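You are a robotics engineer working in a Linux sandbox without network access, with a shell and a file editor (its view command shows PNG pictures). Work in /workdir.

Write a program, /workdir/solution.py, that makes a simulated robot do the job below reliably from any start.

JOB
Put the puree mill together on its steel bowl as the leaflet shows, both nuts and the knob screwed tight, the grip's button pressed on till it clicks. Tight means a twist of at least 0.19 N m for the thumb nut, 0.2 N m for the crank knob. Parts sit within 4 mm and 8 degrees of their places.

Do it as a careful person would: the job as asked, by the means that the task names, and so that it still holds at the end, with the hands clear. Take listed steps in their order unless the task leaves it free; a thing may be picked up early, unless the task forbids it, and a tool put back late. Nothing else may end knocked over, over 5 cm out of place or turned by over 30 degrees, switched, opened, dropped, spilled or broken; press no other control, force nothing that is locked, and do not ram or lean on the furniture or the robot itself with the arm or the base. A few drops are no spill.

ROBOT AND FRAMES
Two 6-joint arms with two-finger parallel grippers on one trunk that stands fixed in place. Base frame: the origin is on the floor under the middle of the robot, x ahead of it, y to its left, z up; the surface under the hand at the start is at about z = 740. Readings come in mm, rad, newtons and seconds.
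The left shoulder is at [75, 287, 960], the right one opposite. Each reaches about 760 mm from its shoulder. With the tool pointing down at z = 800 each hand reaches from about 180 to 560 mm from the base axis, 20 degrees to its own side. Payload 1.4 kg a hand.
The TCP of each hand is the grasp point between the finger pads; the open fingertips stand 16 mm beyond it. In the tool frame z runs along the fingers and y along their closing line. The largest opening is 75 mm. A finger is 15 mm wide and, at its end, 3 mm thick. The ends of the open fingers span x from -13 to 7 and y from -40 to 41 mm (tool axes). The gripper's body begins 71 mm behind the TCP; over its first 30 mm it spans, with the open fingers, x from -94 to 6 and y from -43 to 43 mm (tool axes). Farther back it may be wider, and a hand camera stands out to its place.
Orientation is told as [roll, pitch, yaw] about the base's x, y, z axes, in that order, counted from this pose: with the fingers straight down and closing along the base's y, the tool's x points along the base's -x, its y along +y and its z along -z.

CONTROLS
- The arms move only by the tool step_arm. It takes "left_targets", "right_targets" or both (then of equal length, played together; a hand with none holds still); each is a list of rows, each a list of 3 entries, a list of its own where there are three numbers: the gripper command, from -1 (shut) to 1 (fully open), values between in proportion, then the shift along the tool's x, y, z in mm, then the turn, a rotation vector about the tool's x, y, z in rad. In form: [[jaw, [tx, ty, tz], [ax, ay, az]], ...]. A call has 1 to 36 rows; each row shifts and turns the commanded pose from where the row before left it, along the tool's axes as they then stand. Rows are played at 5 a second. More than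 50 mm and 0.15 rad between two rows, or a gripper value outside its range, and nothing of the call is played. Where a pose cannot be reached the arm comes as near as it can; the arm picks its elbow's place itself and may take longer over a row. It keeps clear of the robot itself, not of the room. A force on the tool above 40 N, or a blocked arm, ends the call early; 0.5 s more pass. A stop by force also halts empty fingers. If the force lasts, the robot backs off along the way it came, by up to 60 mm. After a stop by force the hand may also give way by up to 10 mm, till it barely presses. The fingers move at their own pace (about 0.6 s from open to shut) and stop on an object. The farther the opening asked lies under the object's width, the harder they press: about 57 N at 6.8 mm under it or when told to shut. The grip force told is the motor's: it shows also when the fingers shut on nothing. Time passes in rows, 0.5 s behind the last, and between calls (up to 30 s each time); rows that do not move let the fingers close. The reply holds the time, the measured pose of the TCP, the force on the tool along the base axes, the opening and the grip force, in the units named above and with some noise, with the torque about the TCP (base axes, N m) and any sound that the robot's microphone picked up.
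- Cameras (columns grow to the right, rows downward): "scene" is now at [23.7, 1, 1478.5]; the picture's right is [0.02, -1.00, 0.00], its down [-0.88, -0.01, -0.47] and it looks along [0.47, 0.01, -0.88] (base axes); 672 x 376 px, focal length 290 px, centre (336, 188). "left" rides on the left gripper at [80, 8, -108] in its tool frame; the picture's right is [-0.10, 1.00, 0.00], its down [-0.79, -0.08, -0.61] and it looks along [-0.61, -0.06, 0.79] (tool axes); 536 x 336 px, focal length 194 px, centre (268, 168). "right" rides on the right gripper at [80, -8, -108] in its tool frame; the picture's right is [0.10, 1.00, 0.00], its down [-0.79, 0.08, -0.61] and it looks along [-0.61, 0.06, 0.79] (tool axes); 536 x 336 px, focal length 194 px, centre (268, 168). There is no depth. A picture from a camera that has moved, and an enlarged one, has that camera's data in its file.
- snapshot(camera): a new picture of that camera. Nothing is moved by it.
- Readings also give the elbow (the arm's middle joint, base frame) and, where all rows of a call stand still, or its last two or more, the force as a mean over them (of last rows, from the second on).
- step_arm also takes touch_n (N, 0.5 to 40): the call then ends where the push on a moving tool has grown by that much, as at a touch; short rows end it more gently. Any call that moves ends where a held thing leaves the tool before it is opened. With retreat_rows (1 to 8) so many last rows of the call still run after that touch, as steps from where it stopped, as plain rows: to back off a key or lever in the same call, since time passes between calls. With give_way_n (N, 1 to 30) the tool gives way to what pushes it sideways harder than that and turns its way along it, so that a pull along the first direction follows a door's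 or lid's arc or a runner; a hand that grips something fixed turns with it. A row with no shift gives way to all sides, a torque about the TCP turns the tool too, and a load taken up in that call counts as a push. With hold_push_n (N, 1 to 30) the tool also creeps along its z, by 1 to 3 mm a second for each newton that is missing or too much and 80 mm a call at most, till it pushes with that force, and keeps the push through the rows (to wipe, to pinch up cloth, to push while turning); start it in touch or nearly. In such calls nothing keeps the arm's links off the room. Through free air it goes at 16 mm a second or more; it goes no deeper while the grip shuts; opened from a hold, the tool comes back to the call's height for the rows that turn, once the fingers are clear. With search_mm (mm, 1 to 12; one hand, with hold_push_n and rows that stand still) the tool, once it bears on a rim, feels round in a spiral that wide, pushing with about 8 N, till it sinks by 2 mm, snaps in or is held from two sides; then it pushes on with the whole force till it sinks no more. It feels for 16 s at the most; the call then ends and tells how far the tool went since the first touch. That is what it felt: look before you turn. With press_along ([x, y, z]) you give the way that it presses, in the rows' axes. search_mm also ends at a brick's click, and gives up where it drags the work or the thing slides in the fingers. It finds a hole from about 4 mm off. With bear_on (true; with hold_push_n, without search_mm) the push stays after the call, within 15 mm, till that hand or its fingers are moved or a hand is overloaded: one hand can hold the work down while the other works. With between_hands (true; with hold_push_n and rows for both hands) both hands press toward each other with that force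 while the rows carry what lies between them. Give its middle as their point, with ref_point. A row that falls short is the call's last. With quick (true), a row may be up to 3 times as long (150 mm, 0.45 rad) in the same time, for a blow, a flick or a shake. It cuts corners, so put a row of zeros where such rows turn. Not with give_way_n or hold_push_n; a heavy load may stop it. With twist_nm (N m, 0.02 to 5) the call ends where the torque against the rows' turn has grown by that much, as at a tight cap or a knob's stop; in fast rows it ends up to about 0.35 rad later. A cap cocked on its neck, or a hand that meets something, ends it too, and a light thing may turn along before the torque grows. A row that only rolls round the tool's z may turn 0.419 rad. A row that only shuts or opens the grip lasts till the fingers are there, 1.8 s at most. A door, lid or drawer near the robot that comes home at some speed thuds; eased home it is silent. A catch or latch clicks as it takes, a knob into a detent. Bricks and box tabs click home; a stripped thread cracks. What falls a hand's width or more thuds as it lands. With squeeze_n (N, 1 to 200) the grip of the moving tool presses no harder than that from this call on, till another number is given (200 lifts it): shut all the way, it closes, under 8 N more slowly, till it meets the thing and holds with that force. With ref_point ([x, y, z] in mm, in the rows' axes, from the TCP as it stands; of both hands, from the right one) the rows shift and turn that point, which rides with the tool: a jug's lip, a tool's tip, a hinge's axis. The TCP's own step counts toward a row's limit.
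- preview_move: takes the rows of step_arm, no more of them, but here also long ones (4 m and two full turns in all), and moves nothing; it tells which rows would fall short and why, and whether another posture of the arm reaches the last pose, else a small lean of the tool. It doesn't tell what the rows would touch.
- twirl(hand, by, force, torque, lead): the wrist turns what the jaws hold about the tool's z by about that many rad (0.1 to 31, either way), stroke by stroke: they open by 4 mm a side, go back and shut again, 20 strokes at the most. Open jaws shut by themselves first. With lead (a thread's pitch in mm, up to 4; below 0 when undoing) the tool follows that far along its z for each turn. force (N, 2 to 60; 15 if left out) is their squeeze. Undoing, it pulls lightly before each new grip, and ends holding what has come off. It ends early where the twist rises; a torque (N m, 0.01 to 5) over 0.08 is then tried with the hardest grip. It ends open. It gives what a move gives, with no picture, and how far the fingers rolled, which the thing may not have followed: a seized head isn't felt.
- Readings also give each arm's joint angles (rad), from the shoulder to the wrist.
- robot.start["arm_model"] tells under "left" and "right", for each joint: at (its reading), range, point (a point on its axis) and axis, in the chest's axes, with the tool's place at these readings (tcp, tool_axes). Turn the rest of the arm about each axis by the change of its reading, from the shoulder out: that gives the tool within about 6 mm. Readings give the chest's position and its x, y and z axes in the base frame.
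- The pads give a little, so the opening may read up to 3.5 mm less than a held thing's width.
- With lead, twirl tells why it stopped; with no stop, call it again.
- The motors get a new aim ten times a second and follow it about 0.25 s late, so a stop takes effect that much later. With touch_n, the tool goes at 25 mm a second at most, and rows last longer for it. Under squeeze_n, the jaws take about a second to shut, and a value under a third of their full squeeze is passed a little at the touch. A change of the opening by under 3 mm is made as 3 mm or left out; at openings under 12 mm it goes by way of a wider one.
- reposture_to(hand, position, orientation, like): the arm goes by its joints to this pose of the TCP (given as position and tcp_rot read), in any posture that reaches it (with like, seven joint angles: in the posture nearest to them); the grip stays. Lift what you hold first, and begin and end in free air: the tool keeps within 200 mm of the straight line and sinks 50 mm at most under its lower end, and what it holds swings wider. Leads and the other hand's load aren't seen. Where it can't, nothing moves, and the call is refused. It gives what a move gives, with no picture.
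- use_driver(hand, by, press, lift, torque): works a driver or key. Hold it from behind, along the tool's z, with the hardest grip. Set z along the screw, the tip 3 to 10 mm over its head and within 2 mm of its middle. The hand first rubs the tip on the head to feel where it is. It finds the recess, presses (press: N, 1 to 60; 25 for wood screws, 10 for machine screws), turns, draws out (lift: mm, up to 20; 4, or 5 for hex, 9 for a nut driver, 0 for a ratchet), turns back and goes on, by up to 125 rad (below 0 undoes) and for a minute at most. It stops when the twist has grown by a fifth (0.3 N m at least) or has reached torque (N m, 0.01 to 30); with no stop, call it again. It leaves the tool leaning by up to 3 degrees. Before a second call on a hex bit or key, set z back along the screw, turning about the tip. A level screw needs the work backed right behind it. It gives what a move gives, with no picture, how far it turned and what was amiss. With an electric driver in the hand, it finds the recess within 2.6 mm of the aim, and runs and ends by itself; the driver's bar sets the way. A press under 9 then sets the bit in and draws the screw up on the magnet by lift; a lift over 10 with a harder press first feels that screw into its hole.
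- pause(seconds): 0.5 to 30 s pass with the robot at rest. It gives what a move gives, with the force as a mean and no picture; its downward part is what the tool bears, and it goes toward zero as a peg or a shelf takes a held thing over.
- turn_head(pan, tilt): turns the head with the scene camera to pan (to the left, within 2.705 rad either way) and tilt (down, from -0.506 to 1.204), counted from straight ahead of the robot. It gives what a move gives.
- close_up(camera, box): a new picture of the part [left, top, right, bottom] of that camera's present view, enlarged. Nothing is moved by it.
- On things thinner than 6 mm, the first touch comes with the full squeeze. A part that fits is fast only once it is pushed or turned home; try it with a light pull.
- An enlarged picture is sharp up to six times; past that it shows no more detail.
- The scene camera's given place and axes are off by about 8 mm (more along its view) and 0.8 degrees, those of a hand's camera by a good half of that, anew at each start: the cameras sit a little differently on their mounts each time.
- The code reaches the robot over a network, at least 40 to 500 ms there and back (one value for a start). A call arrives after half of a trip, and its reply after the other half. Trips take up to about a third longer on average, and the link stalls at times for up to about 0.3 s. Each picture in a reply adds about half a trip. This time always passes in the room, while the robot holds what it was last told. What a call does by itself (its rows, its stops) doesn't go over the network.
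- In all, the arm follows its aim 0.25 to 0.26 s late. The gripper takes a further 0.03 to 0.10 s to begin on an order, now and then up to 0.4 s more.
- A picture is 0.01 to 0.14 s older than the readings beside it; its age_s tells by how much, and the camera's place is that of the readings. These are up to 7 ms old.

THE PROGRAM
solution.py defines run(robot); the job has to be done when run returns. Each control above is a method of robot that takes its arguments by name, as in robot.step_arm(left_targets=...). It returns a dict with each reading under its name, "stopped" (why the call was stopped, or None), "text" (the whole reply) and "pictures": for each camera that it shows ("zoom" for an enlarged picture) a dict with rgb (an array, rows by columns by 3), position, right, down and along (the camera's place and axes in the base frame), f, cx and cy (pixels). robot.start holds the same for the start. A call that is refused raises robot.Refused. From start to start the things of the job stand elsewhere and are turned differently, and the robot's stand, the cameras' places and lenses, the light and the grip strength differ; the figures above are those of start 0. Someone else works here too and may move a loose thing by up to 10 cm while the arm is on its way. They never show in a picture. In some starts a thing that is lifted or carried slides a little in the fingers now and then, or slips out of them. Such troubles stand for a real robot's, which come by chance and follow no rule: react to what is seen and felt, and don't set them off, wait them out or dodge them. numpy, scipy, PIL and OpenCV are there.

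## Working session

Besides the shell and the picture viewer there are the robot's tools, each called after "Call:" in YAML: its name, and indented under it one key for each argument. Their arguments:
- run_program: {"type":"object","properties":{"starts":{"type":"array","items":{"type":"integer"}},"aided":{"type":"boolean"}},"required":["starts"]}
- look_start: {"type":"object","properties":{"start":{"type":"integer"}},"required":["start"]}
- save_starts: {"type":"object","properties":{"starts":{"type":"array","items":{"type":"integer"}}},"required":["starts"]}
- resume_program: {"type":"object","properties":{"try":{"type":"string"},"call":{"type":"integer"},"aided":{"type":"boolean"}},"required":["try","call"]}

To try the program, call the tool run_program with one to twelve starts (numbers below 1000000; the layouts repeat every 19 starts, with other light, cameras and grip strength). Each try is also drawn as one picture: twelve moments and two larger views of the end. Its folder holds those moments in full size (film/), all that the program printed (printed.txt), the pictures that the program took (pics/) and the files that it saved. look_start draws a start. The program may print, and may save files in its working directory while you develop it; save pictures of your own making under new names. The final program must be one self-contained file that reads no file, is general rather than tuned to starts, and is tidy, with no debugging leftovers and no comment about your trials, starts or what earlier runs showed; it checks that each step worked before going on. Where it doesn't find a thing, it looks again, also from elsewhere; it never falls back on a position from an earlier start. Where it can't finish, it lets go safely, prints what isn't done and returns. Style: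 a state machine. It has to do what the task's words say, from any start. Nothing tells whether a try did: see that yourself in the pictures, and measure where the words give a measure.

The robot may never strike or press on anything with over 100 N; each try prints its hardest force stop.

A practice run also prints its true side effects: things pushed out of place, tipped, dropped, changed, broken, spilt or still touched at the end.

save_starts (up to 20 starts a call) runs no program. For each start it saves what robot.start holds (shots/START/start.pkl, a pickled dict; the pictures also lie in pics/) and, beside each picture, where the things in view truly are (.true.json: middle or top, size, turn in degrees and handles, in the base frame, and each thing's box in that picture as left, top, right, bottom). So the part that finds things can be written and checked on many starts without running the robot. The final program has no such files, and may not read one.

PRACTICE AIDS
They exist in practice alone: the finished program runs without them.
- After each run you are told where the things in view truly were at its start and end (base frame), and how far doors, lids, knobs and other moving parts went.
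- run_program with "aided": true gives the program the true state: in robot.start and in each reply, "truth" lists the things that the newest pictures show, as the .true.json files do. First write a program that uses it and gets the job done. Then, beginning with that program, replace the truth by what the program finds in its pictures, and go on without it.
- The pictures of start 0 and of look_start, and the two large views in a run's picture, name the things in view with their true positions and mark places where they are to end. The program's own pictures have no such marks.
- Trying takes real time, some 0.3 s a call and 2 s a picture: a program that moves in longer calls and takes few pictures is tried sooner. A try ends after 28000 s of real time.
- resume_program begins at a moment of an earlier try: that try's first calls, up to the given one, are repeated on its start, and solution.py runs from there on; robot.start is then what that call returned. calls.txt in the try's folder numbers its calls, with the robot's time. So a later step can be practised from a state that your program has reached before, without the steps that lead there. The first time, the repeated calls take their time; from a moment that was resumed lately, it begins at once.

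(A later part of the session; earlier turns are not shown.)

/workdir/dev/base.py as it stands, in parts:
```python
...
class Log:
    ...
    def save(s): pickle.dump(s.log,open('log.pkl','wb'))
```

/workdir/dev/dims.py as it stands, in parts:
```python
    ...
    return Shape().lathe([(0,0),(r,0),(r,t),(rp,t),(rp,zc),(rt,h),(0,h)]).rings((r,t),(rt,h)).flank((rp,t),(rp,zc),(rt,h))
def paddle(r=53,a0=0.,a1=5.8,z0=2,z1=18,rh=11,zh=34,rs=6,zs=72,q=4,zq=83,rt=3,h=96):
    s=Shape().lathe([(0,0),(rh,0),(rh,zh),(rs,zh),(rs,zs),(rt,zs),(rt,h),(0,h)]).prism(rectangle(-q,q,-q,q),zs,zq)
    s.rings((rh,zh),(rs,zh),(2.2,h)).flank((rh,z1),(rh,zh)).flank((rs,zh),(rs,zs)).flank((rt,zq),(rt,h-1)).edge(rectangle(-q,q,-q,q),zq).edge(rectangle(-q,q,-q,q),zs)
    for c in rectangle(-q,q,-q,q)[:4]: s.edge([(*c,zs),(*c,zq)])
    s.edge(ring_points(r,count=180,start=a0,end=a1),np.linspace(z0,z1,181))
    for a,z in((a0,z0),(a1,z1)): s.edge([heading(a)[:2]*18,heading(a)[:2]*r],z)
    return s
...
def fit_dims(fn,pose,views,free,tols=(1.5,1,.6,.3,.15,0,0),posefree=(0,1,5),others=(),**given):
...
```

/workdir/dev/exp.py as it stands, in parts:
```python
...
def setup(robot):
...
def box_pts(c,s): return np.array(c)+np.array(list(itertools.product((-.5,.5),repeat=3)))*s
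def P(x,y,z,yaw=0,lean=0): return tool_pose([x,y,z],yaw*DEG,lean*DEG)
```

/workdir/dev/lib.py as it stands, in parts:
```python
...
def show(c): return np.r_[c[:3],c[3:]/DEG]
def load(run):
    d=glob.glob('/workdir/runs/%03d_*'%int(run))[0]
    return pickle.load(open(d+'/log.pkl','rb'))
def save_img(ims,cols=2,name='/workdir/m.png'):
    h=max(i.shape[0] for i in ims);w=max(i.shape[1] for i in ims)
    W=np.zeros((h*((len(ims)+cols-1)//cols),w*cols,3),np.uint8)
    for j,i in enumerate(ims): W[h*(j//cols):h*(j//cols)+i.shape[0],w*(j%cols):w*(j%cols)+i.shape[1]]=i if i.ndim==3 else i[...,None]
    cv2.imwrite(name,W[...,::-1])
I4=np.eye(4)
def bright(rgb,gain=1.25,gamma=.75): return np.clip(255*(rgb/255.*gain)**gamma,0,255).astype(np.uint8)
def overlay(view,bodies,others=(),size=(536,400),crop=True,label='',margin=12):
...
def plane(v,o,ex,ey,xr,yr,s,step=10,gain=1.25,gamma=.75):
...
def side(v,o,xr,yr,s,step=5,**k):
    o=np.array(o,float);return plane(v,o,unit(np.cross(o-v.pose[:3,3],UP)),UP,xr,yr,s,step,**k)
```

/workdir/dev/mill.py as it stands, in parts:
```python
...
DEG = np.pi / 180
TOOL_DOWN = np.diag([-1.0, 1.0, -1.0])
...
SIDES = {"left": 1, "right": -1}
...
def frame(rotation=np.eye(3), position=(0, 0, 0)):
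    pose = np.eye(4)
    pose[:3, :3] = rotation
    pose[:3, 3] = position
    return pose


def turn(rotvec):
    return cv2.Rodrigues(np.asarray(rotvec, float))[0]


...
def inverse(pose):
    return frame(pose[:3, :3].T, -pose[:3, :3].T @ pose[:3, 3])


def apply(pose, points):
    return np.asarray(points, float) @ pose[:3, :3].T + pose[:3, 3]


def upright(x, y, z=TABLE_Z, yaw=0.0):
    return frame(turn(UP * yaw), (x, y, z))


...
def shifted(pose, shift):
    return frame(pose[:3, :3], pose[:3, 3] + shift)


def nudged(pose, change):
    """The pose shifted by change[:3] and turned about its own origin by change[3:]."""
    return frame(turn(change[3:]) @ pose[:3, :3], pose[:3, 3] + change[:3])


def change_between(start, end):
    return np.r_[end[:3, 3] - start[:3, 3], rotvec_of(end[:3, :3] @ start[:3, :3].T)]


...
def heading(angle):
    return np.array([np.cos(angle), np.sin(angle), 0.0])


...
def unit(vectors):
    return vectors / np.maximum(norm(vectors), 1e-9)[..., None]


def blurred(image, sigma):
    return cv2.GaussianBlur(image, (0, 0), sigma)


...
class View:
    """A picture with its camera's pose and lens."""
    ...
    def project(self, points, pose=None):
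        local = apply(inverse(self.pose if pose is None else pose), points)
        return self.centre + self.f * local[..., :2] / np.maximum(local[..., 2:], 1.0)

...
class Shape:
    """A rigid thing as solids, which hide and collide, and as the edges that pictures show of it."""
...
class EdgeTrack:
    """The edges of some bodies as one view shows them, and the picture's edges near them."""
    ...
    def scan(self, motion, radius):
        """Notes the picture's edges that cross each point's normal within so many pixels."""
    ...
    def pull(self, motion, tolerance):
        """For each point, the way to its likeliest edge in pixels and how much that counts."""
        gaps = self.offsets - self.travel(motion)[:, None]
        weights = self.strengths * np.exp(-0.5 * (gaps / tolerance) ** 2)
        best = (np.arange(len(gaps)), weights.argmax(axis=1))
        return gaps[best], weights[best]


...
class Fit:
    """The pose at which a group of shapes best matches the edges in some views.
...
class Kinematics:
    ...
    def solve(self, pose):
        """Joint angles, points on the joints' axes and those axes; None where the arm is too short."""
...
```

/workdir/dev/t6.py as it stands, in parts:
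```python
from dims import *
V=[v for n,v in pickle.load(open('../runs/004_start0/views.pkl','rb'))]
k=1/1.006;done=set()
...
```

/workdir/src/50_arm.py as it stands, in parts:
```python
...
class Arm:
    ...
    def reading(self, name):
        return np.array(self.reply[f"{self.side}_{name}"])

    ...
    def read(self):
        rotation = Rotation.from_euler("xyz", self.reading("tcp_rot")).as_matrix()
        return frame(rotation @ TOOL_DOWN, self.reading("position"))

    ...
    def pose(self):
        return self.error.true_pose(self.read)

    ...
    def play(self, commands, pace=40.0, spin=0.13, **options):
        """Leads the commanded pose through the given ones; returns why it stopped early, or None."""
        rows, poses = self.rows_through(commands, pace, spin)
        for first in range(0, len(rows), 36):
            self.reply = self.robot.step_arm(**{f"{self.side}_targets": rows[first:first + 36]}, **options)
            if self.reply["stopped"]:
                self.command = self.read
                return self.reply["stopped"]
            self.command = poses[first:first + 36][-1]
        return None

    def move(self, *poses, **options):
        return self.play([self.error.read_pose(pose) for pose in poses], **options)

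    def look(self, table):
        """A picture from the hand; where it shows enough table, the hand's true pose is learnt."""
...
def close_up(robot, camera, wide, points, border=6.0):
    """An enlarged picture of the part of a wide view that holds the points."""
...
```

View /workdir/m.png

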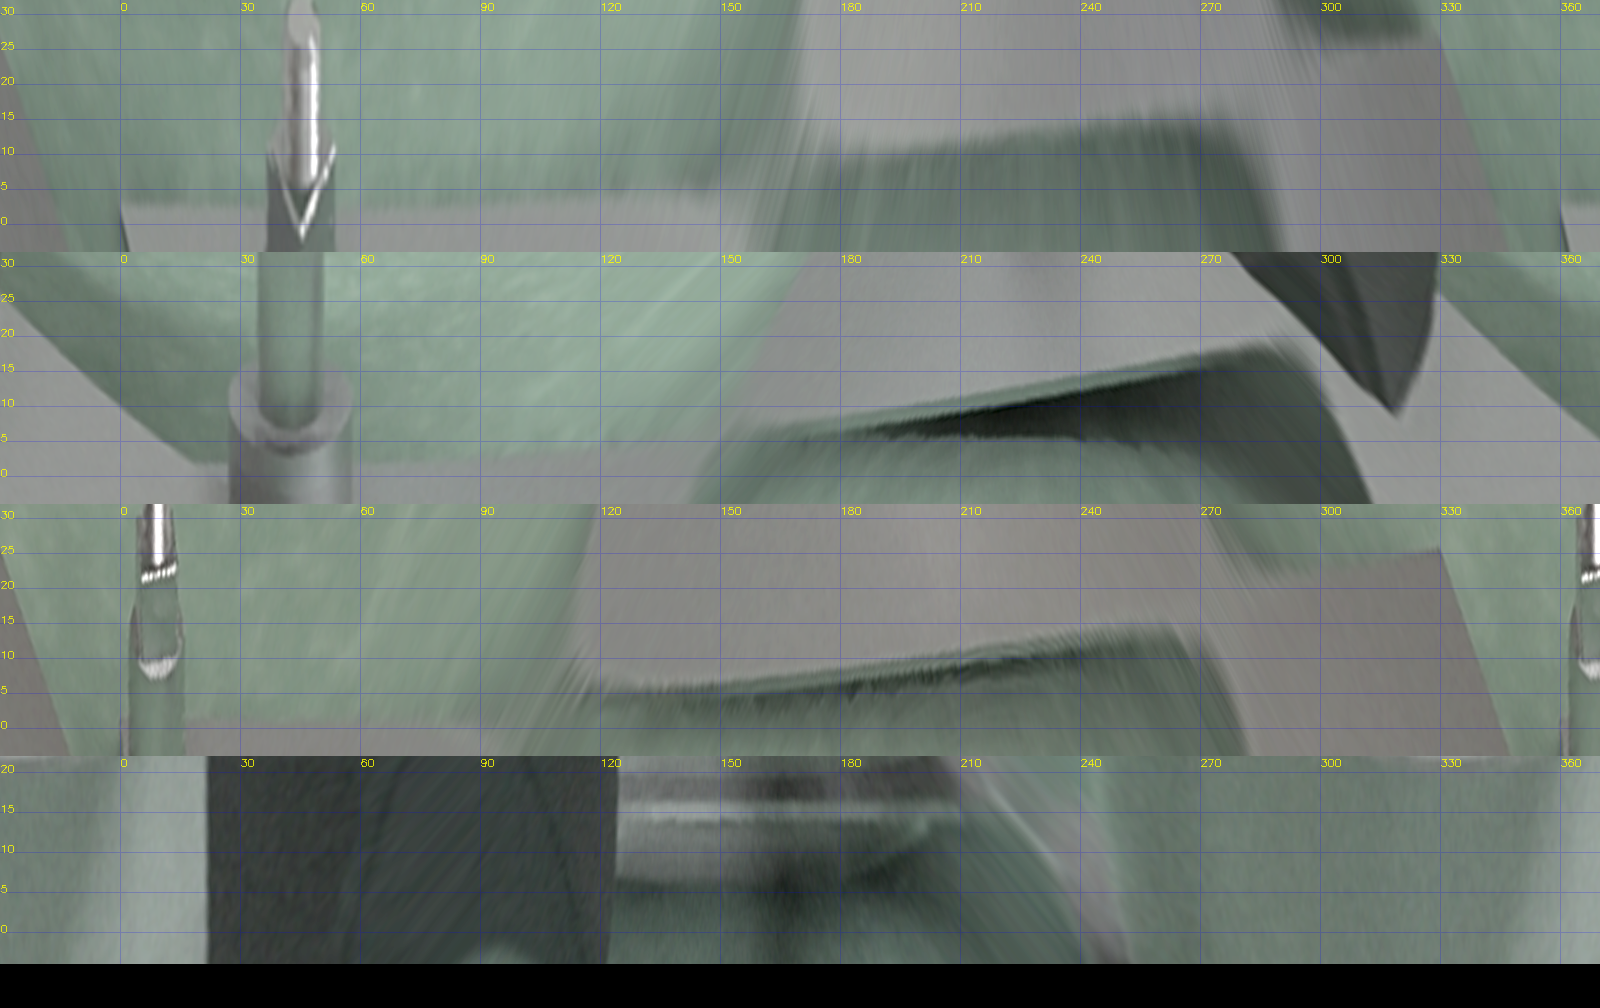

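```bash
cd /workdir/dev && sed -i 's/np.linspace(z0,z1,181))/z0+(z1-z0)*np.linspace(0,1,181)**pw)/; s/def paddle(r=53,a0=0.,a1=5.8,z0=2,z1=18,rh=11,zh=34,rs=6,zs=72,q=4,zq=83,rt=3,h=96)/def paddle(r=53,a0=0.,a1=5.7596,z0=1.7,z1=25.7,rh=11,zh=37,rs=6,zs=70.8,q=3.9,zq=82.5,rt=2.8,h=95.7,pw=2)/' dims.py && cat > t8.py <<'EOF'
from t6 import *
ims=[]
s,p=fit_dims(paddle,upright(550.2,-319.6,740,-41*DEG),[V[i] for i in(10,33,34,36,37)],'r z0 z1 rh zh rs zs q zq rt h pw a1'.split(),tols=(.7,.5,.3,.15,0,0))
for i in(10,34,36): ims.append(overlay(V[i],[(s,p)],label=i))
s,p=fit_dims(hopper,upright(501.67*k,351.39*k,740,-159*DEG),[V[i] for i in(8,21,22,24,25)],'ro ri h rl zl rb rfl zf0 zf1 rs rw zlug lw ll sx st'.split(),tols=(1,.7,.5,.3,.15,0,0),zf0=14,zf1=16.3,rl=49,zl=12,rs=61,rb=57)
for i in(8,21,25): ims.append(overlay(V[i],[(s,p)],label=i))
for fn,x,y,z,yaw,vs,free,kw in [(bar,263.96,208.95,754,-124.6,[13,27,28],'l w sx rs rc',dict(rs=3.7,rc=6.4)),(crank,309.48,-96.16,740,-82.9,[14,46,48],'x0 x1 w rr t q px rp zp rt h',dict(x1=61,px=50,rp=4,rr=7.7))]:
    fit_dims(fn,upright(x*k,y*k,z,yaw*DEG),[V[i] for i in vs],free.split(),tols=(.5,.3,.15,0,0),**kw)
save_img(ims,3)
EOF
python3 t8.py
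```

```text
paddle [ 550.16 -319.87  740.  ] -40.3 score 0.51 r=53.06(0.04) z0=1.39(0.16) z1=26.00(0.09) rh=10.97(0.03) zh=37.82(0.06) rs=5.89(0.02) zs=71.74(0.07) q=3.84(0.02) zq=82.83(0.06) rt=2.24(0.04) h=95.90(0.08) pw=1.98(0.04) a1=5.75(0.00)
hopper [498.69 349.27 740.  ] -158.9 score 0.53 ro=72.02(0.03) ri=68.35(0.03) h=66.12(0.03) rl=49.54(0.06) zl=12.01(0.14) rb=56.75(0.05) rfl=67.13(0.04) zf0=14.17(0.06) zf1=16.29(0.05) rs=59.02(0.07) rw=62.05(0.07) zlug=64.92(0.05) lw=14.78(0.03) ll=100.02(0.04) sx=86.05(0.03) st=84.26(0.09)
bar [262.31 207.71 754.  ] -124.6 score 0.78 l=99.90(0.09) w=12.99(0.02) sx=86.01(0.05) rs=3.77(0.04) rc=6.44(0.03)
crank [307.64 -95.59 740.  ] -82.9 score 0.67 x0=-11.55(0.15) x1=60.99(0.10) w=11.05(0.03) rr=7.70(0.23) t=12.08(0.05) q=4.15(0.03) px=49.98(0.05) rp=3.95(0.02) zp=46.33(0.10) rt=2.73(0.04) h=54.44(0.09)
```

View /workdir/m.png

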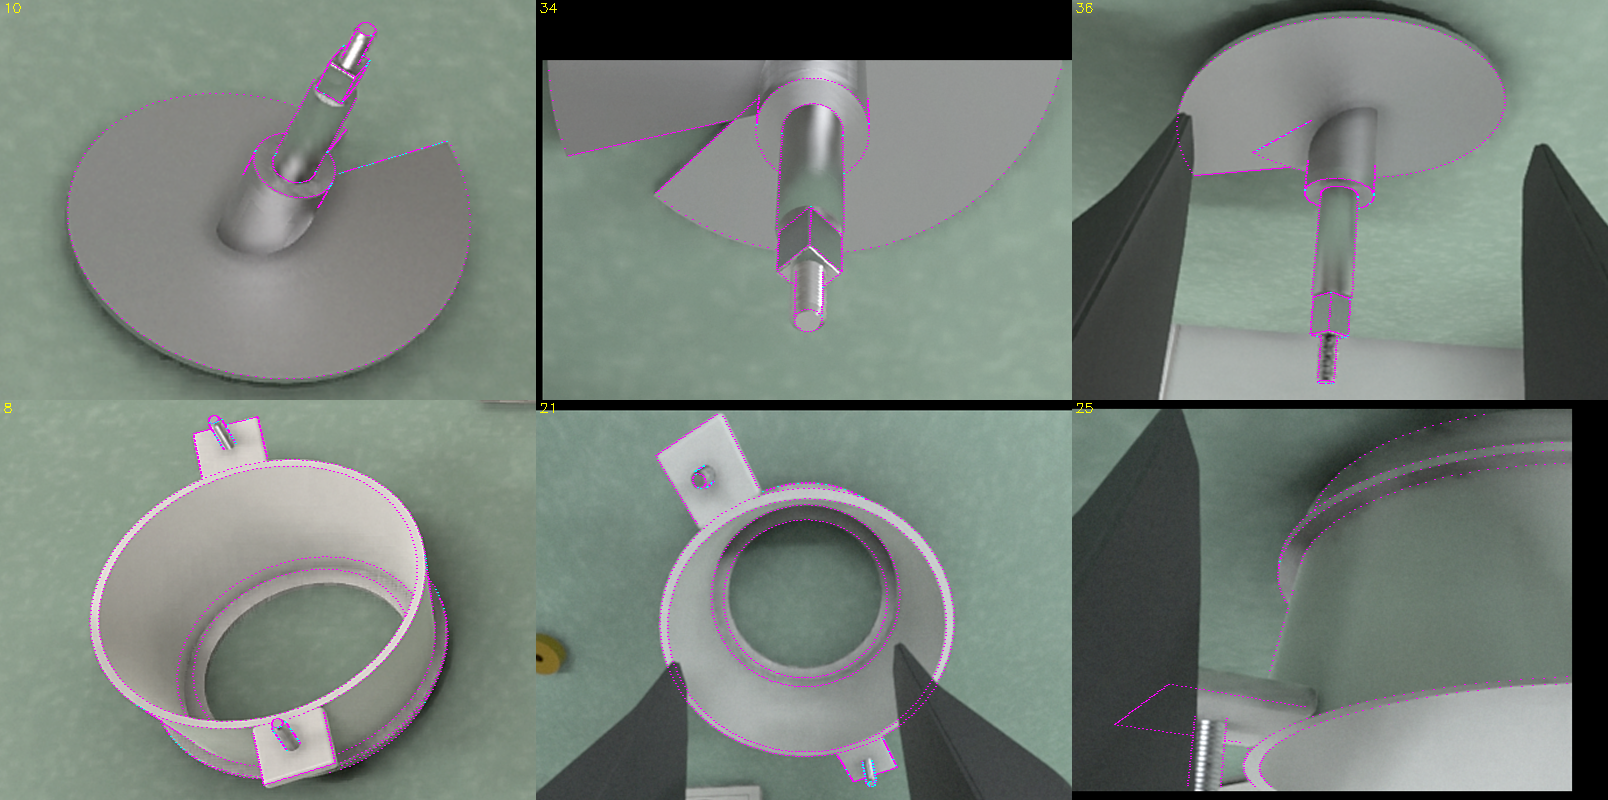

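```bash
cd /workdir && python3 - <<'EOF'
import re
s=open('src/50_arm.py').read()
s=s.replace('''            if self.reply["stopped"]:
                self.command = self.read
                return self.reply["stopped"]
''','''            if self.reply["stopped"] or "out of reach" in self.reply["text"]:
                self.command = self.read
                return self.reply["stopped"] or "out of reach"
''')
open('src/50_arm.py','w').write(s)
EOF
cat >> dev/exp.py <<'EOF'
import re
def extra(r): return [l for l in r['text'].split('\n') if not re.match(r'(left_|right_|chest|head|time|taken|left joints|right joints|[\d.]+ times)',l)]
def st(a,tag=''):
    print(tag,a.side[0],a.reply['time'],'true',a.pose[:3,3],'read-cmd',show(change_between(a.command,a.read)),'F',a.reading('ft_force'),'T',a.reading('wrist_torque'),'g',a.reading('gripper_width'),a.reading('gripper_force'),*extra(a.reply))
EOF
cat > solution.py <<'EOF'
import sys; sys.path.insert(0,'/workdir/dev')
from exp import *
V=[]
def run(robot):
    robot=Log(robot)
    try: go(robot)
    finally: robot.save(); pickle.dump(V,open('views.pkl','wb'))
def go(robot):
    arms,wide,tiles,table=setup(robot)
    L,R=arms['left'],arms['right']
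    def shoot(a):
        v=a.look(table); return v
    R.move(P(300,-100,950,0,0),P(300,-100,870,0,0))
    L.move(P(300,100,1010,-90,70)); st(L)
    for yaw,op in((0,75),(0,26),(0,0),(90,75),(90,26)):
        R.opening=op; R.move(*[P(300,-100,870,yaw,0)]*5); w=shoot(R); st(R)
        V.append((('own',op,R.pose,R.reading('gripper_width')),w))
        V.append((('ownz',op,R.pose,R.reading('gripper_width')),close_up(robot,'right',w,apply(R.pose,box_pts([0,0,-5],[20,90,50])))))
        v=shoot(L); V.append((('grip',op,R.pose,v.matched is not None),v))
        V.append((('gripz',op,R.pose),close_up(robot,'left',v,apply(R.pose,box_pts([0,0,-100],[200,60,250])))))
        V.append((('tip',op,R.pose),close_up(robot,'left',v,apply(R.pose,box_pts([-10,0,-15],[50,80,70])))))
    L.move(P(260,400,1000))
    # dither test
    rng=np.random.default_rng(0)
    base=P(320,-60,900,45)
    for mode in range(4):
        E=[];Et=[]
        for i in range(5):
            R.play([shifted(base,rng.normal(size=3)*15)])
            seq=[base]
            d=np.r_[heading(135*DEG)+.6*heading(45*DEG)+1.2*UP,0,0,.004]
            if mode==1: seq=[nudged(base,d*a) for a in(5,-4,3,-2.2,1.6,-1.1,.6,0)]
            if mode==2: seq=[nudged(base,d*a) for a in np.repeat((3.5,-2.6,2,-1.5,1,-.6,0),2)]
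            if mode==3: seq=[shifted(base,(4-j*.25)*(heading(j*1.5)+1.3*UP*np.sin(j*1.5+1))) for j in range(17)]
            R.play(seq); shoot(R); E.append(show(change_between(base,R.read))); Et.append(show(change_between(base,R.pose)))
        print('mode',mode,np.mean(E,0),np.std(E,0),np.std(Et,0))
    # bowl
    c=np.array([412,16.5,800.]);g=c+64.5*heading(-50*DEG)
    R.opening=45;R.move(P(*g[:2],860,40));shoot(R);R.move(P(*g,40),pace=15);st(R)
    R.opening=0;R.play([R.command]*3);st(R);V.append(('b',shoot(R)))
    R.move(P(*g[:2],825,40),pace=8);st(R);V.append(('b',shoot(R)));st(R)
    R.move(P(g[0]-80,g[1]+20,825,40),pace=15);shoot(R);st(R)
    V.append(('b',close_up(robot,'scene',wide,box_pts([330,30,800],180))))
    R.move(P(g[0]-80,g[1]+20,785,40),pace=5,touch_n=5);st(R,'touch')
    R.play([R.command]*3);st(R,'still')
    R.opening=30;R.play([R.command]*3);st(R,'open');R.move(P(g[0]-80,g[1]+20,880,40));st(R,'up')
    # touch the table
    R.move(P(350,-300,880,0),P(350,-300,775,0));shoot(R);st(R)
    for tn in(3,6):
        R.move(P(350,-300,740,0),pace=2,touch_n=tn);st(R,'touch');V.append((('touch',R.pose),shoot(R)));st(R)
        R.play([R.command]*3);st(R,'still')
        R.move(P(350,-300,775,0));st(R,'up')
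    for z in range(764,744,-2):
        R.move(P(350,-300,z,0));st(R,z)
    shoot(R);st(R)
    R.move(P(350,-300,800,0))
EOF
```

```text
(no output)
```

Call:
run_program:
  starts: [0]
  aided: true

```text
start 0: the program ran to its end; ended at 167 s after 149 calls; force stops 0; side effects: none; picture: runs/005_start0/film.png
truly, at the start (base frame, mm): mill bowl middle [409.0, 15.0, 777.0], turned -110.0 degrees; mill hopper middle [498.0, 348.0, 782.0], turned -159.0 degrees; sieve disc middle [540.0, -158.0, 757.0], turned 81.0 degrees; mill paddle middle [549.0, -321.0, 788.0], turned -41.0 degrees; mill spring middle [216.0, -21.0, 747.0], turned 135.0 degrees; thrust collar middle [404.0, -171.0, 743.0], turned 120.0 degrees; cross bar middle [261.0, 206.0, 757.0], turned -125.0 degrees; mill crank middle [310.0, -121.0, 767.0], turned -83.0 degrees; wooden grip middle [220.0, -223.0, 757.0], turned -119.0 degrees; thumb nut middle [387.0, 147.0, 747.0], turned -9.0 degrees; thumb nut middle [514.0, 171.0, 747.0], turned -157.0 degrees; crank knob middle [233.0, -377.0, 747.0], turned 168.0 degrees; grip button middle [325.0, -198.0, 747.0], turned -38.0 degrees; bar rest middle [261.0, 206.0, 747.0], turned -125.0 degrees
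truly, at the end (base frame, mm): mill bowl middle [340.0, 31.0, 777.0], turned -121.0 degrees; mill hopper middle [498.0, 348.0, 782.0], turned -159.0 degrees; sieve disc middle [540.0, -158.0, 757.0], turned 81.0 degrees; mill paddle middle [549.0, -321.0, 788.0], turned -41.0 degrees; mill spring middle [216.0, -21.0, 747.0], turned 135.0 degrees; thrust collar middle [404.0, -171.0, 743.0], turned 120.0 degrees; cross bar middle [261.0, 206.0, 757.0], turned -125.0 degrees; mill crank middle [310.0, -121.0, 767.0], turned -83.0 degrees; wooden grip middle [220.0, -223.0, 757.0], turned -119.0 degrees; thumb nut middle [387.0, 147.0, 747.0], turned -9.0 degrees; thumb nut middle [514.0, 171.0, 747.0], turned -157.0 degrees; crank knob middle [233.0, -377.0, 747.0], turned 168.0 degrees; grip button middle [325.0, -198.0, 747.0], turned -38.0 degrees; bar rest middle [261.0, 206.0, 747.0], turned -125.0 degrees
773.18] read-cmd [ 0.05  1.08 -1.73  0.41  0.66 -0.12] F [ 3.2 -0.2 -0.9] T [ 0.   -0.02 -0.02] g 29.7 0.0
touch r 155.0 true [ 347.23 -298.89  759.89] read-cmd [0. 0. 0. 0. 0. 0.] F [ 1.5 -0.2 -0.2] T [0.02 0.02 0.03] g 29.7 0.0 stopped in row 11 (right hand): the force on the tool changed by as much as was asked; the commanded pose now lies on the row's line, as far along as the tool got
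 r 155.0 true [ 347.29 -298.54  759.3 ] read-cmd [0. 0. 0. 0. 0. 0.] F [ 1.5 -0.2 -0.2] T [0.02 0.02 0.03] g 29.7 0.0 stopped in row 11 (right hand): the force on the tool changed by as much as was asked; the commanded pose now lies on the row's line, as far along as the tool got
still r 156.7 true [ 347.29 -298.54  759.2 ] read-cmd [ 0.   0.  -0.1  0.   0.   0. ] F [ 0.2  0.2 -1. ] T [0.03 0.   0.  ] g 29.7 0.1
up r 157.6 true [ 350.24 -299.36  774.18] read-cmd [ 0.29  0.61 -0.9  -0.   -0.32  0.18] F [ 1.6  0.4 -2.2] T [ 0.05 -0.04  0.  ] g 29.7 0.1
764 r 158.4 true [ 352.89 -300.16  766.91] read-cmd [ 3.01 -0.19  2.86  0.03 -0.91  0.18] F [ 0.3 -0.1  1.5] T [ 0.02  0.04 -0.02] g 29.7 0.2
762 r 159.2 true [ 351.52 -299.97  765.13] read-cmd [ 1.6   0.01  3.11  0.01 -0.62  0.18] F [ 0.4 -0.6  0.8] T [ 0.08  0.03 -0.03] g 29.7 0.0
760 r 160.0 true [ 351.87 -299.34  764.2 ] read-cmd [ 1.98  0.61  4.16  0.03 -0.85  0.23] F [ 3.5 -0.9 -0.6] T [0.02 0.07 0.03] g 29.7 0.1
758 r 160.8 true [ 350.7  -300.48  761.93] read-cmd [ 0.77 -0.49  3.92  0.01 -0.63  0.29] F [ 0.  -0.2  0.6] T [ 0.02 -0.01 -0.05] g 29.7 0.1
756 r 161.7 true [ 351.06 -299.44  759.81] read-cmd [ 1.16  0.51  3.77  0.02 -0.74  0.35] F [-3.4 -0.4  1.6] T [0.01 0.   0.04] g 29.7 0.0
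754 r 162.5 true [ 351.06 -299.86  757.34] read-cmd [ 1.14  0.11  3.32  0.01 -0.63  0.35] F [ 0.  -1.   1.6] T [0.05 0.03 0.01] g 29.7 0.0
752 r 163.3 true [ 350.4  -301.21  755.06] read-cmd [ 0.43 -1.19  3.07 -0.   -0.35  0.18] F [-3.5  0.6  2.4] T [ 0.02  0.07 -0.06] g 29.7 0.2
750 r 164.1 true [ 351.34 -300.69  752.86] read-cmd [ 1.42 -0.69  2.83  0.01 -0.64  0.23] F [-1.4 -0.3  2. ] T [ 0.04  0.02 -0.05] g 29.7 0.0
748 r 164.9 true [ 351.24 -300.27  750.98] read-cmd [ 1.31 -0.29  2.98  0.01 -0.52  0.29] F [-0.5 -0.1  2.1] T [ 0.07 -0.04 -0.01] g 29.7 0.3
746 r 165.7 true [ 351.34 -299.85  750.98] read-cmd [ 1.39  0.11  5.04  0.01 -0.53  0.35] F [-1.2  0.2  2.9] T [ 0.    0.02 -0.01] g 29.7 0.6
 r 165.7 true [ 351.36 -299.94  750.97] read-cmd [ 1.39  0.11  5.04  0.01 -0.53  0.35] F [-1.2  0.2  2.9] T [ 0.    0.02 -0.01] g 29.7 0.6
```

```bash
cd /workdir; head -32 runs/005_start0/printed.txt | cut -c1-330
```

```text
scene tilt [-0.24  0.28]
 l 32.7 true [ 299.84  101.64 1010.95] read-cmd [-0.16  1.61  0.96 -0.03  0.05  0.31] F [-2.2  0.9  0.9] T [0.1  0.08 0.03] g 75.0 0.1
 r 34.4 true [297.2  -98.91 869.74] read-cmd [-0.75 -0.62 -0.58  0.21  0.27  0.27] F [1.1 0.6 0.7] T [0.   0.02 0.02] g 75.0 0.0
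 r 37.2 true [297.85 -99.84 868.39] read-cmd [-1.83 -0.16 -1.64  0.11  0.19  0.22] F [-0.8  0.6 -0.1] T [0.01 0.   0.02] g 26.3 0.2
 r 40.0 true [297.88 -99.83 868.38] read-cmd [-2.12  0.13 -1.61  0.07  0.16  0.36] F [-1.2 -0.2 -0.2] T [-0.01 -0.02 -0.02] g 0.0 40.0
 r 45.3 true [ 295.62 -100.84  866.92] read-cmd [ 0.47  0.32 -1.05 -0.39  0.18 -0.4 ] F [1.6 0.1 0. ] T [ 0.02  0.05 -0.01] g 74.2 0.0
 r 48.0 true [ 297.79 -100.05  868.13] read-cmd [-1.2  -1.21 -2.   -0.25  0.1   0.15] F [-0.1  0.2 -0.9] T [0.01 0.   0.01] g 26.6 0.1
mode 0 [-0.18  1.16 -0.34 -0.02 -0.15  0.05] [0.94 2.22 1.53 0.13 0.13 0.09] [1.26 3.05 1.67 0.2  0.17 0.15]
mode 1 [-1.24  0.04 -0.86 -0.11  0.15  0.11] [0.5  0.48 1.34 0.11 0.08 0.09] [0.45 0.59 1.42 0.1  0.08 0.05]
mode 2 [-0.24 -0.3  -0.36 -0.03  0.16  0.03] [0.22 0.32 0.86 0.12 0.14 0.05] [0.33 0.52 0.92 0.1  0.13 0.09]
mode 3 [ 0.54  0.18  0.18 -0.03  0.19  0.14] [0.43 0.34 0.62 0.05 0.05 0.06] [0.38 0.38 0.57 0.06 0.05 0.06]
 r 133.8 true [454.21 -30.01 801.31] read-cmd [ 0.64  2.73  1.36  0.28 -0.05  0.43] F [-10.5  -6.6   0.9] T [0.08 0.   0.06] g 44.5 0.0
 r 135.4 true [453.86 -28.51 799.13] read-cmd [ 0.44  4.33 -0.84  0.52 -0.14  0.2 ] F [-2.5 -0.7 -0.6] T [-0.13 -0.14  0.06] g 4.8 56.9
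 r 137.1 true [456.23 -31.53 809.47] read-cmd [  2.62   1.06 -15.28  -1.23   0.27   0.35] F [ 2.8  2.5 -5. ] T [-0.12 -0.18  0.02] g 4.8 57.1
 r 137.1 true [457.63 -30.36 806.25] read-cmd [  2.62   1.06 -15.28  -1.23   0.27   0.35] F [ 2.8  2.5 -5. ] T [-0.12 -0.18  0.02] g 4.8 57.1
 r 139.3 true [376.27 -22.61 813.87] read-cmd [  3.09  -1.7  -15.05  -1.41   0.66   0.24] F [ 4.4  4.1 -5. ] T [-0.27 -0.08  0.05] g 4.8 56.9
touch r 141.4 true [378.65 -22.93 800.97] read-cmd [0. 0. 0. 0. 0. 0.] F [ 0.5  0.9 -2.5] T [-0.15 -0.11  0.09] g 4.8 57.1 stopped in row 5 (right hand): the force on the tool changed by as much as was asked; the commanded pose now lies on the row's line, as far along as the tool got
still r 142.6 true [378.65 -22.93 800.97] read-cmd [0. 0. 0. 0. 0. 0.] F [ 0.5  1.3 -2.3] T [-0.11 -0.09  0.04] g 4.8 57.3
open r 144.0 true [378.13 -22.6  801.17] read-cmd [-0.5   0.3   0.2  -0.08 -0.08  0.12] F [ 0.6  0.  -0.6] T [-0.01 -0.04  0.03] g 29.7 0.0
up r 145.2 true [373.59 -16.78 880.86] read-cmd [ 0.03 -3.73  0.77  0.06  0.29 -0.39] F [-3.3 -4.6 -2. ] T [ 0.   -0.08  0.01] g 29.7 0.0
 r 147.8 true [ 358.22 -299.39  775.63] read-cmd [ 3.06  0.24  4.58  0.45 -0.26 -0.24] F [ 0.5 -0.8  1.4] T [0.03 0.07 0.  ] g 29.7 0.0
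touch r 149.8 true [ 354.57 -298.7   770.78] read-cmd [0. 0. 0. 0. 0. 0.] F [ 0.7  1.  -0.4] T [-0.05  0.01 -0.01] g 29.7 0.1 stopped in row 4 (right hand): the force on the tool changed by as much as was asked; the commanded pose now lies on the row's line, as far along as the tool got
 r 149.8 true [ 354.58 -298.24  770.46] read-cmd [0. 0. 0. 0. 0. 0.] F [ 0.7  1.  -0.4] T [-0.05  0.01 -0.01] g 29.7 0.1 stopped in row 4 (right hand): the force on the tool changed by as much as was asked; the commanded pose now lies on the row's line, as far along as the tool got
still r 151.5 true [ 352.97 -297.84  771.38] read-cmd [-1.7   0.4   1.   -0.02  0.52 -0.  ] F [-1.1 -0.2  0.8] T [-0.01 -0.04  0.01] g 29.7 0.1
up r 152.3 true [ 350.12 -298.94  773.18] read-cmd [ 0.05  1.08 -1.73  0.41  0.66 -0.12] F [ 3.2 -0.2 -0.9] T [ 0.   -0.02 -0.02] g 29.7 0.0
touch r 155.0 true [ 347.23 -298.89  759.89] read-cmd [0. 0. 0. 0. 0. 0.] F [ 1.5 -0.2 -0.2] T [0.02 0.02 0.03] g 29.7 0.0 stopped in row 11 (right hand): the force on the tool changed by as much as was asked; the commanded pose now lies on the row's line, as far along as the tool got
 r 155.0 true [ 347.29 -298.54  759.3 ] read-cmd [0. 0. 0. 0. 0. 0.] F [ 1.5 -0.2 -0.2] T [0.02 0.02 0.03] g 29.7 0.0 stopped in row 11 (right hand): the force on the tool changed by as much as was asked; the commanded pose now lies on the row's line, as far along as the tool got
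still r 156.7 true [ 347.29 -298.54  759.2 ] read-cmd [ 0.   0.  -0.1  0.   0.   0. ] F [ 0.2  0.2 -1. ] T [0.03 0.   0.  ] g 29.7 0.1
up r 157.6 true [ 350.24 -299.36  774.18] read-cmd [ 0.29  0.61 -0.9  -0.   -0.32  0.18] F [ 1.6  0.4 -2.2] T [ 0.05 -0.04  0.  ] g 29.7 0.1
764 r 158.4 true [ 352.89 -300.16  766.91] read-cmd [ 3.01 -0.19  2.86  0.03 -0.91  0.18] F [ 0.3 -0.1  1.5] T [ 0.02  0.04 -0.02] g 29.7 0.2
762 r 159.2 true [ 351.52 -299.97  765.13] read-cmd [ 1.6   0.01  3.11  0.01 -0.62  0.18] F [ 0.4 -0.6  0.8] T [ 0.08  0.03 -0.03] g 29.7 0.0
760 r 160.0 true [ 351.87 -299.34  764.2 ] read-cmd [ 1.98  0.61  4.16  0.03 -0.85  0.23] F [ 3.5 -0.9 -0.6] T [0.02 0.07 0.03] g 29.7 0.1
```

```bash
cd /workdir/dev && cat > t9.py <<'EOF'
from lib import *
V=pickle.load(open('../runs/005_start0/views.pkl','rb'))
ims=[]
for k in(2,3):
    (n,w),(_,z),(_,t)=V[5*k+2:5*k+5]
    T=n[2]; ex=T[:3,0] if k==2 else T[:3,1]
    print(n[3],apply(inverse(T),w.pose[:3,3]))
    ims+=[plane(z,T[:3,3]+(T[:3,0]*-44 if k==3 else 0),ex,-T[:3,2],(-140,140),(-30,290),2,20,1.5,.6),plane(t,T[:3,3],ex,-T[:3,2],(-62,52),(-25,75),4.9,10,1.5,.6),bright(V[5*k+1][1].rgb,1.5,.6)]
    ims[-1]=np.vstack([ims[-1][:304],bright(V[5*(k-1 if k==2 else k)][1].rgb,1.5,.6)])
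save_img(ims,3)
EOF
python3 t9.py
```

```text
False [  -9.84  329.77 -104.69]
False [-328.99   -7.53 -111.97]
```

View /workdir/m.png

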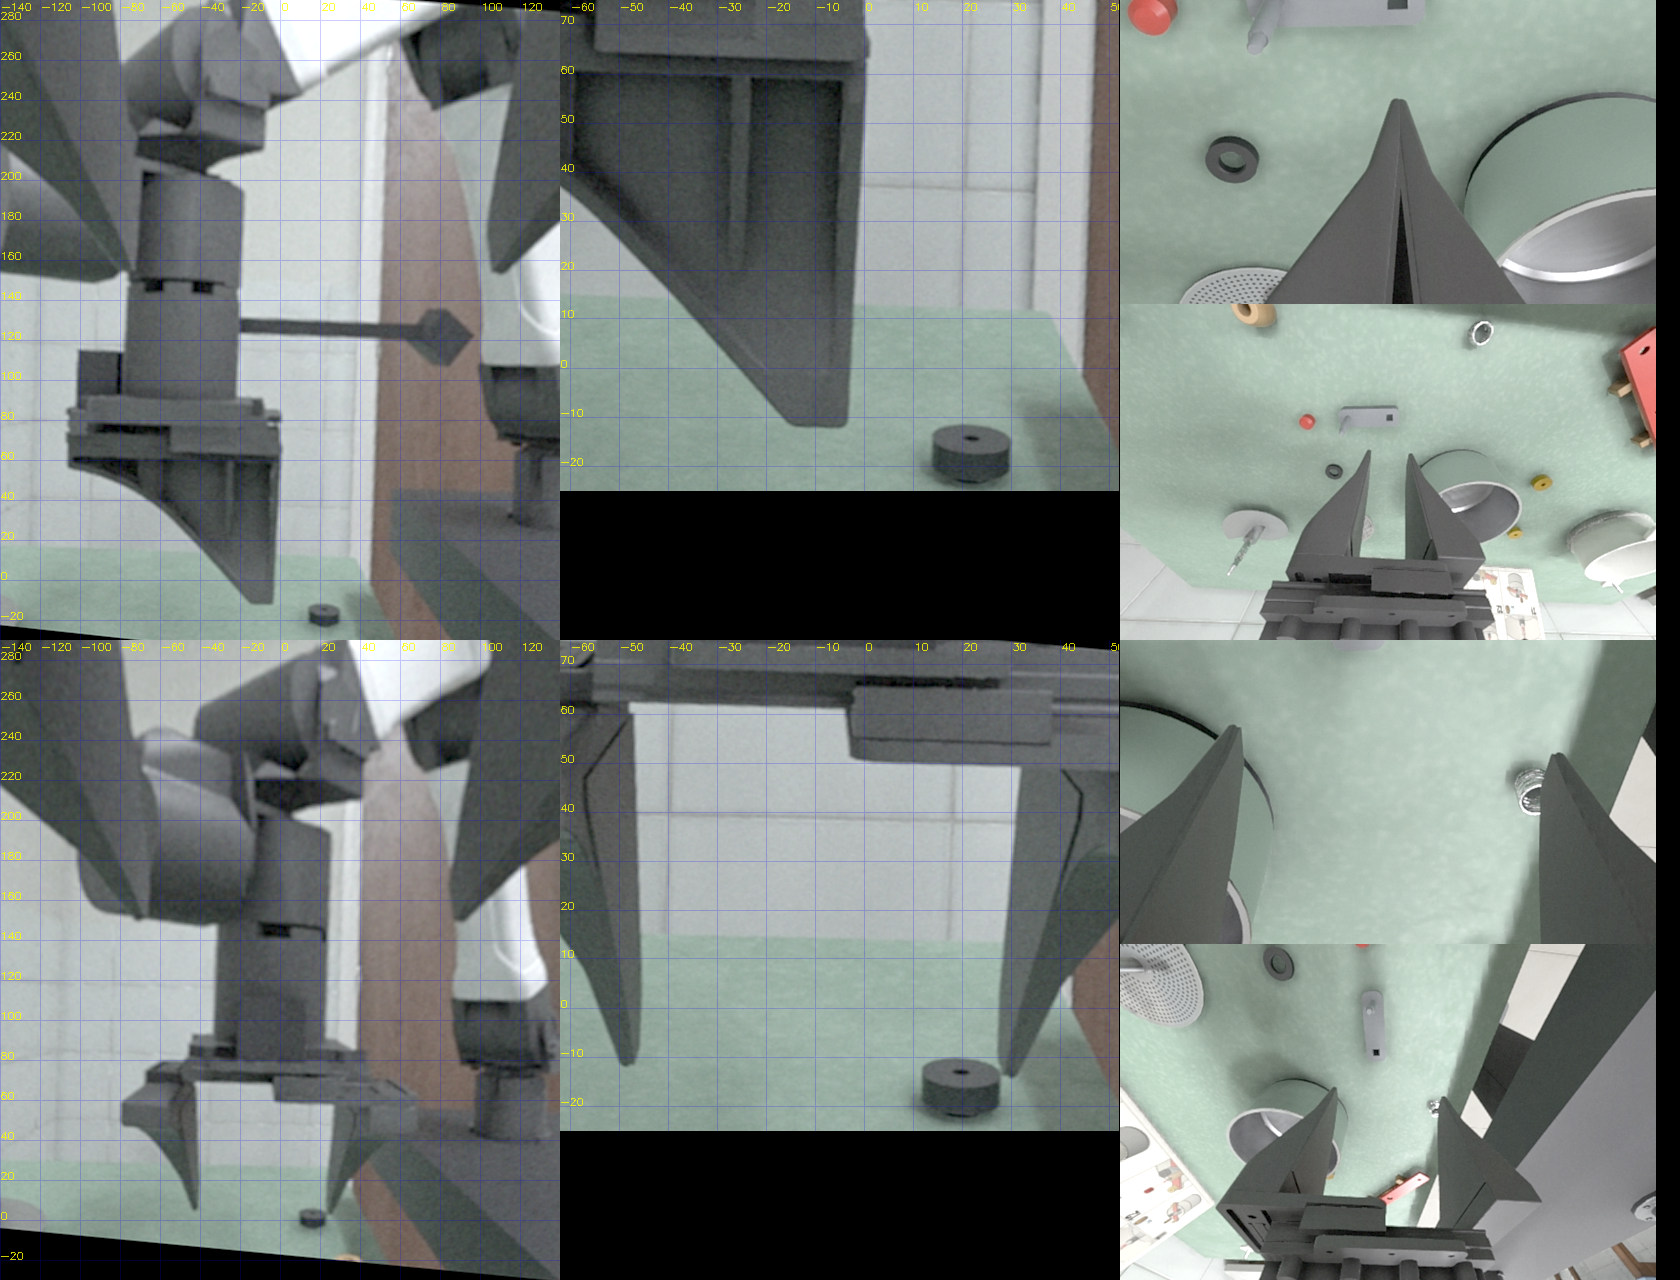

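```bash
cd /workdir/dev && cat > t10.py <<'EOF'
from lib import *
data=[]
for run in('004','005'):
    for n,v in pickle.load(open(f'../runs/{run}_start0/views.pkl','rb')):
        if n[0] in('own','ownz') and n[1]>0 and v.f>300:
            v.pose=inverse(n[2])@v.pose; data.append((0 if v.pose[1,3]<0 else 1,float(n[3]),v))
print([(a,b) for a,b,_ in data])
names='t0 t1 t2 t3 zk xb xb1 yb1 xb2 yb2 yb0'.split()
x=np.r_[2.3,7,14,22,-5,-5.5,-25,0,-45,.5,0, 0,0,-5, 0,0,0, np.zeros(6)]
def lines(x):
    t0,t1,t2,t3,zk,xb,xb1,yb1,xb2,yb2,yb0=x[:11]
    return [((6,t0,15),(6,t1,zk),30),((6,t1,zk),(6,t2,-18),20),((6,t2,-18),(6,t3,-32),20),((5.6,.4,15.6),(5.6,t0-.4,15.6),8),((4.5,0,16),(xb+1,yb0,16),16),((xb,yb0,16),(xb1,yb1,-4),25),((xb1,yb1,-4),(xb2,yb2,-24),25)]
def pts(x,k,o):
    Pn=[];Tn=[]
    for s in(1,-1):
        for a,b,n in lines(x):
            a,b=[(np.array(p)+[0,o/2,0])*[1,s,1] for p in(a,b)]
            Pn.append(a+(np.arange(n)[:,None]+.5)/n*(b-a));Tn.append(np.tile(unit(b-a),(n,1)))
    return apply(frame(turn(x[17+3*k:20+3*k]*DEG),x[11+3*k:14+3*k]),np.vstack(Pn)),np.vstack(Tn)
def track(v,p,t):
    tr=EdgeTrack.__new__(EdgeTrack);tr.view=v;tr.points=p;tr.tangents=t;tr.scale=v.f/135;tr.image=blurred(v.rgb.astype(np.float32),.7);return tr
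for k in (0,1):
    _,o,v=[d for d in data if d[0]==k][0]
    sh=Shape();sh.points,sh.tangents=pts(np.r_[x[:11],np.zeros(12)],0,o);sh.solids=[lambda p:np.full(len(p),500.)]
    f=Fit([(sh,I4)],I4,[v],[4,4,4,0,0,0],reach=12,tolerance=1.5);print(f.change,f.score);x[11+3*k:14+3*k]=f.change[:3]
for tol in(1.5,1,1,.7,.5,.3,.2,.1,0,0):
    J=[];G=[];W=[]
    for k,o,v in data:
        tr=track(v,*pts(x,k,o));tr.scan(I4,2.5*(.8+tol*tr.scale));g,w=tr.pull(I4,.8+tol*tr.scale)
        J.append(np.array([((v.project(pts(x+e*1e-3,k,o)[0])-tr.pixels)*tr.normals).sum(1)/1e-3 for e in np.eye(len(x))]).T);G.append(g);W.append(w)
    J,G,W=np.vstack(J),np.concatenate(G),np.concatenate(W)
    pr=np.r_[np.zeros(17),np.full(6,1/.3**2)]
    H=J.T@(J*W[:,None])+np.diag(pr)+np.eye(len(x))*.3
    x=x+np.linalg.solve(H,J.T@(G*W)-pr*x)
print(dict(zip(names,x.round(2).tolist())),x[11:17],x[17:],W.mean(),np.sqrt(np.average(G**2,weights=W)));print(np.sqrt(np.diag(np.linalg.inv(H))))
ims=[]
for k,o,v in [data[i] for i in (0,1,4,6)]:
    sh.points,sh.tangents=pts(x,k,o);ims.append(overlay(v,[(sh,I4)],size=(800,400)))
save_img(ims)
out=[]
sh.points,sh.tangents=pts(np.r_[x[:11],np.zeros(12)],0,75)
for i in range(19):
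    s=pickle.load(open(f'../shots/{i}/start.pkl','rb'))
    for h in SIDES:
        v=View(s['pictures'][h]);v.pose=inverse(frame(Rotation.from_euler('xyz',s[h+'_tcp_rot']).as_matrix()@TOOL_DOWN,s[h+'_position']))@v.pose
        f=Fit([(sh,I4)],I4,[v],[6,6,6,.005,.005,.005],reach=15,tolerance=2);out.append(np.r_[f.change[:3],f.score])
out=np.array(out);print(out[:2]);print(out.mean(0),out.std(0),out.min(0),out.max(0))
EOF
python3 t10.py
```

```text
[(0, 75.0), (0, 26.3), (0, 74.2), (0, 74.2), (1, 75.0), (0, 75.0), (0, 26.3), (0, 74.2), (0, 26.6)]
[ 1.2   0.97 -6.77  0.    0.   -0.  ] 0.4249471614065064
[ 6.72 -3.97 -0.42 -0.    0.    0.  ] 0.3477804767619823
{'t0': 2.61, 't1': 7.49, 't2': 10.38, 't3': 23.26, 'zk': -11.04, 'xb': -6.2, 'xb1': -22.33, 'yb1': 0.2, 'xb2': -42.24, 'yb2': 1.89, 'yb0': 0.07} [ 1.24  0.93 -6.42  6.74 -4.01 -0.05] [-0.05  0.33 -0.06 -0.09  0.54  0.26] 0.708670074296209 0.3476665524923288
[0.04 0.06 0.08 0.35 0.18 0.18 0.25 0.04 0.4  0.08 0.03 0.04 0.01 0.07 0.06 0.07 0.12 0.03 0.14 0.03 0.14 0.16 0.14]
[[ 6.7  -4.05 -1.08  0.78]
 [ 1.18  0.97 -6.92  0.79]]
[-1.35 -0.05 -0.93  0.81] [4.01 2.47 5.21 0.06] [-10.19  -4.05 -10.75   0.52] [ 6.7   6.12 11.49  0.87]
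```

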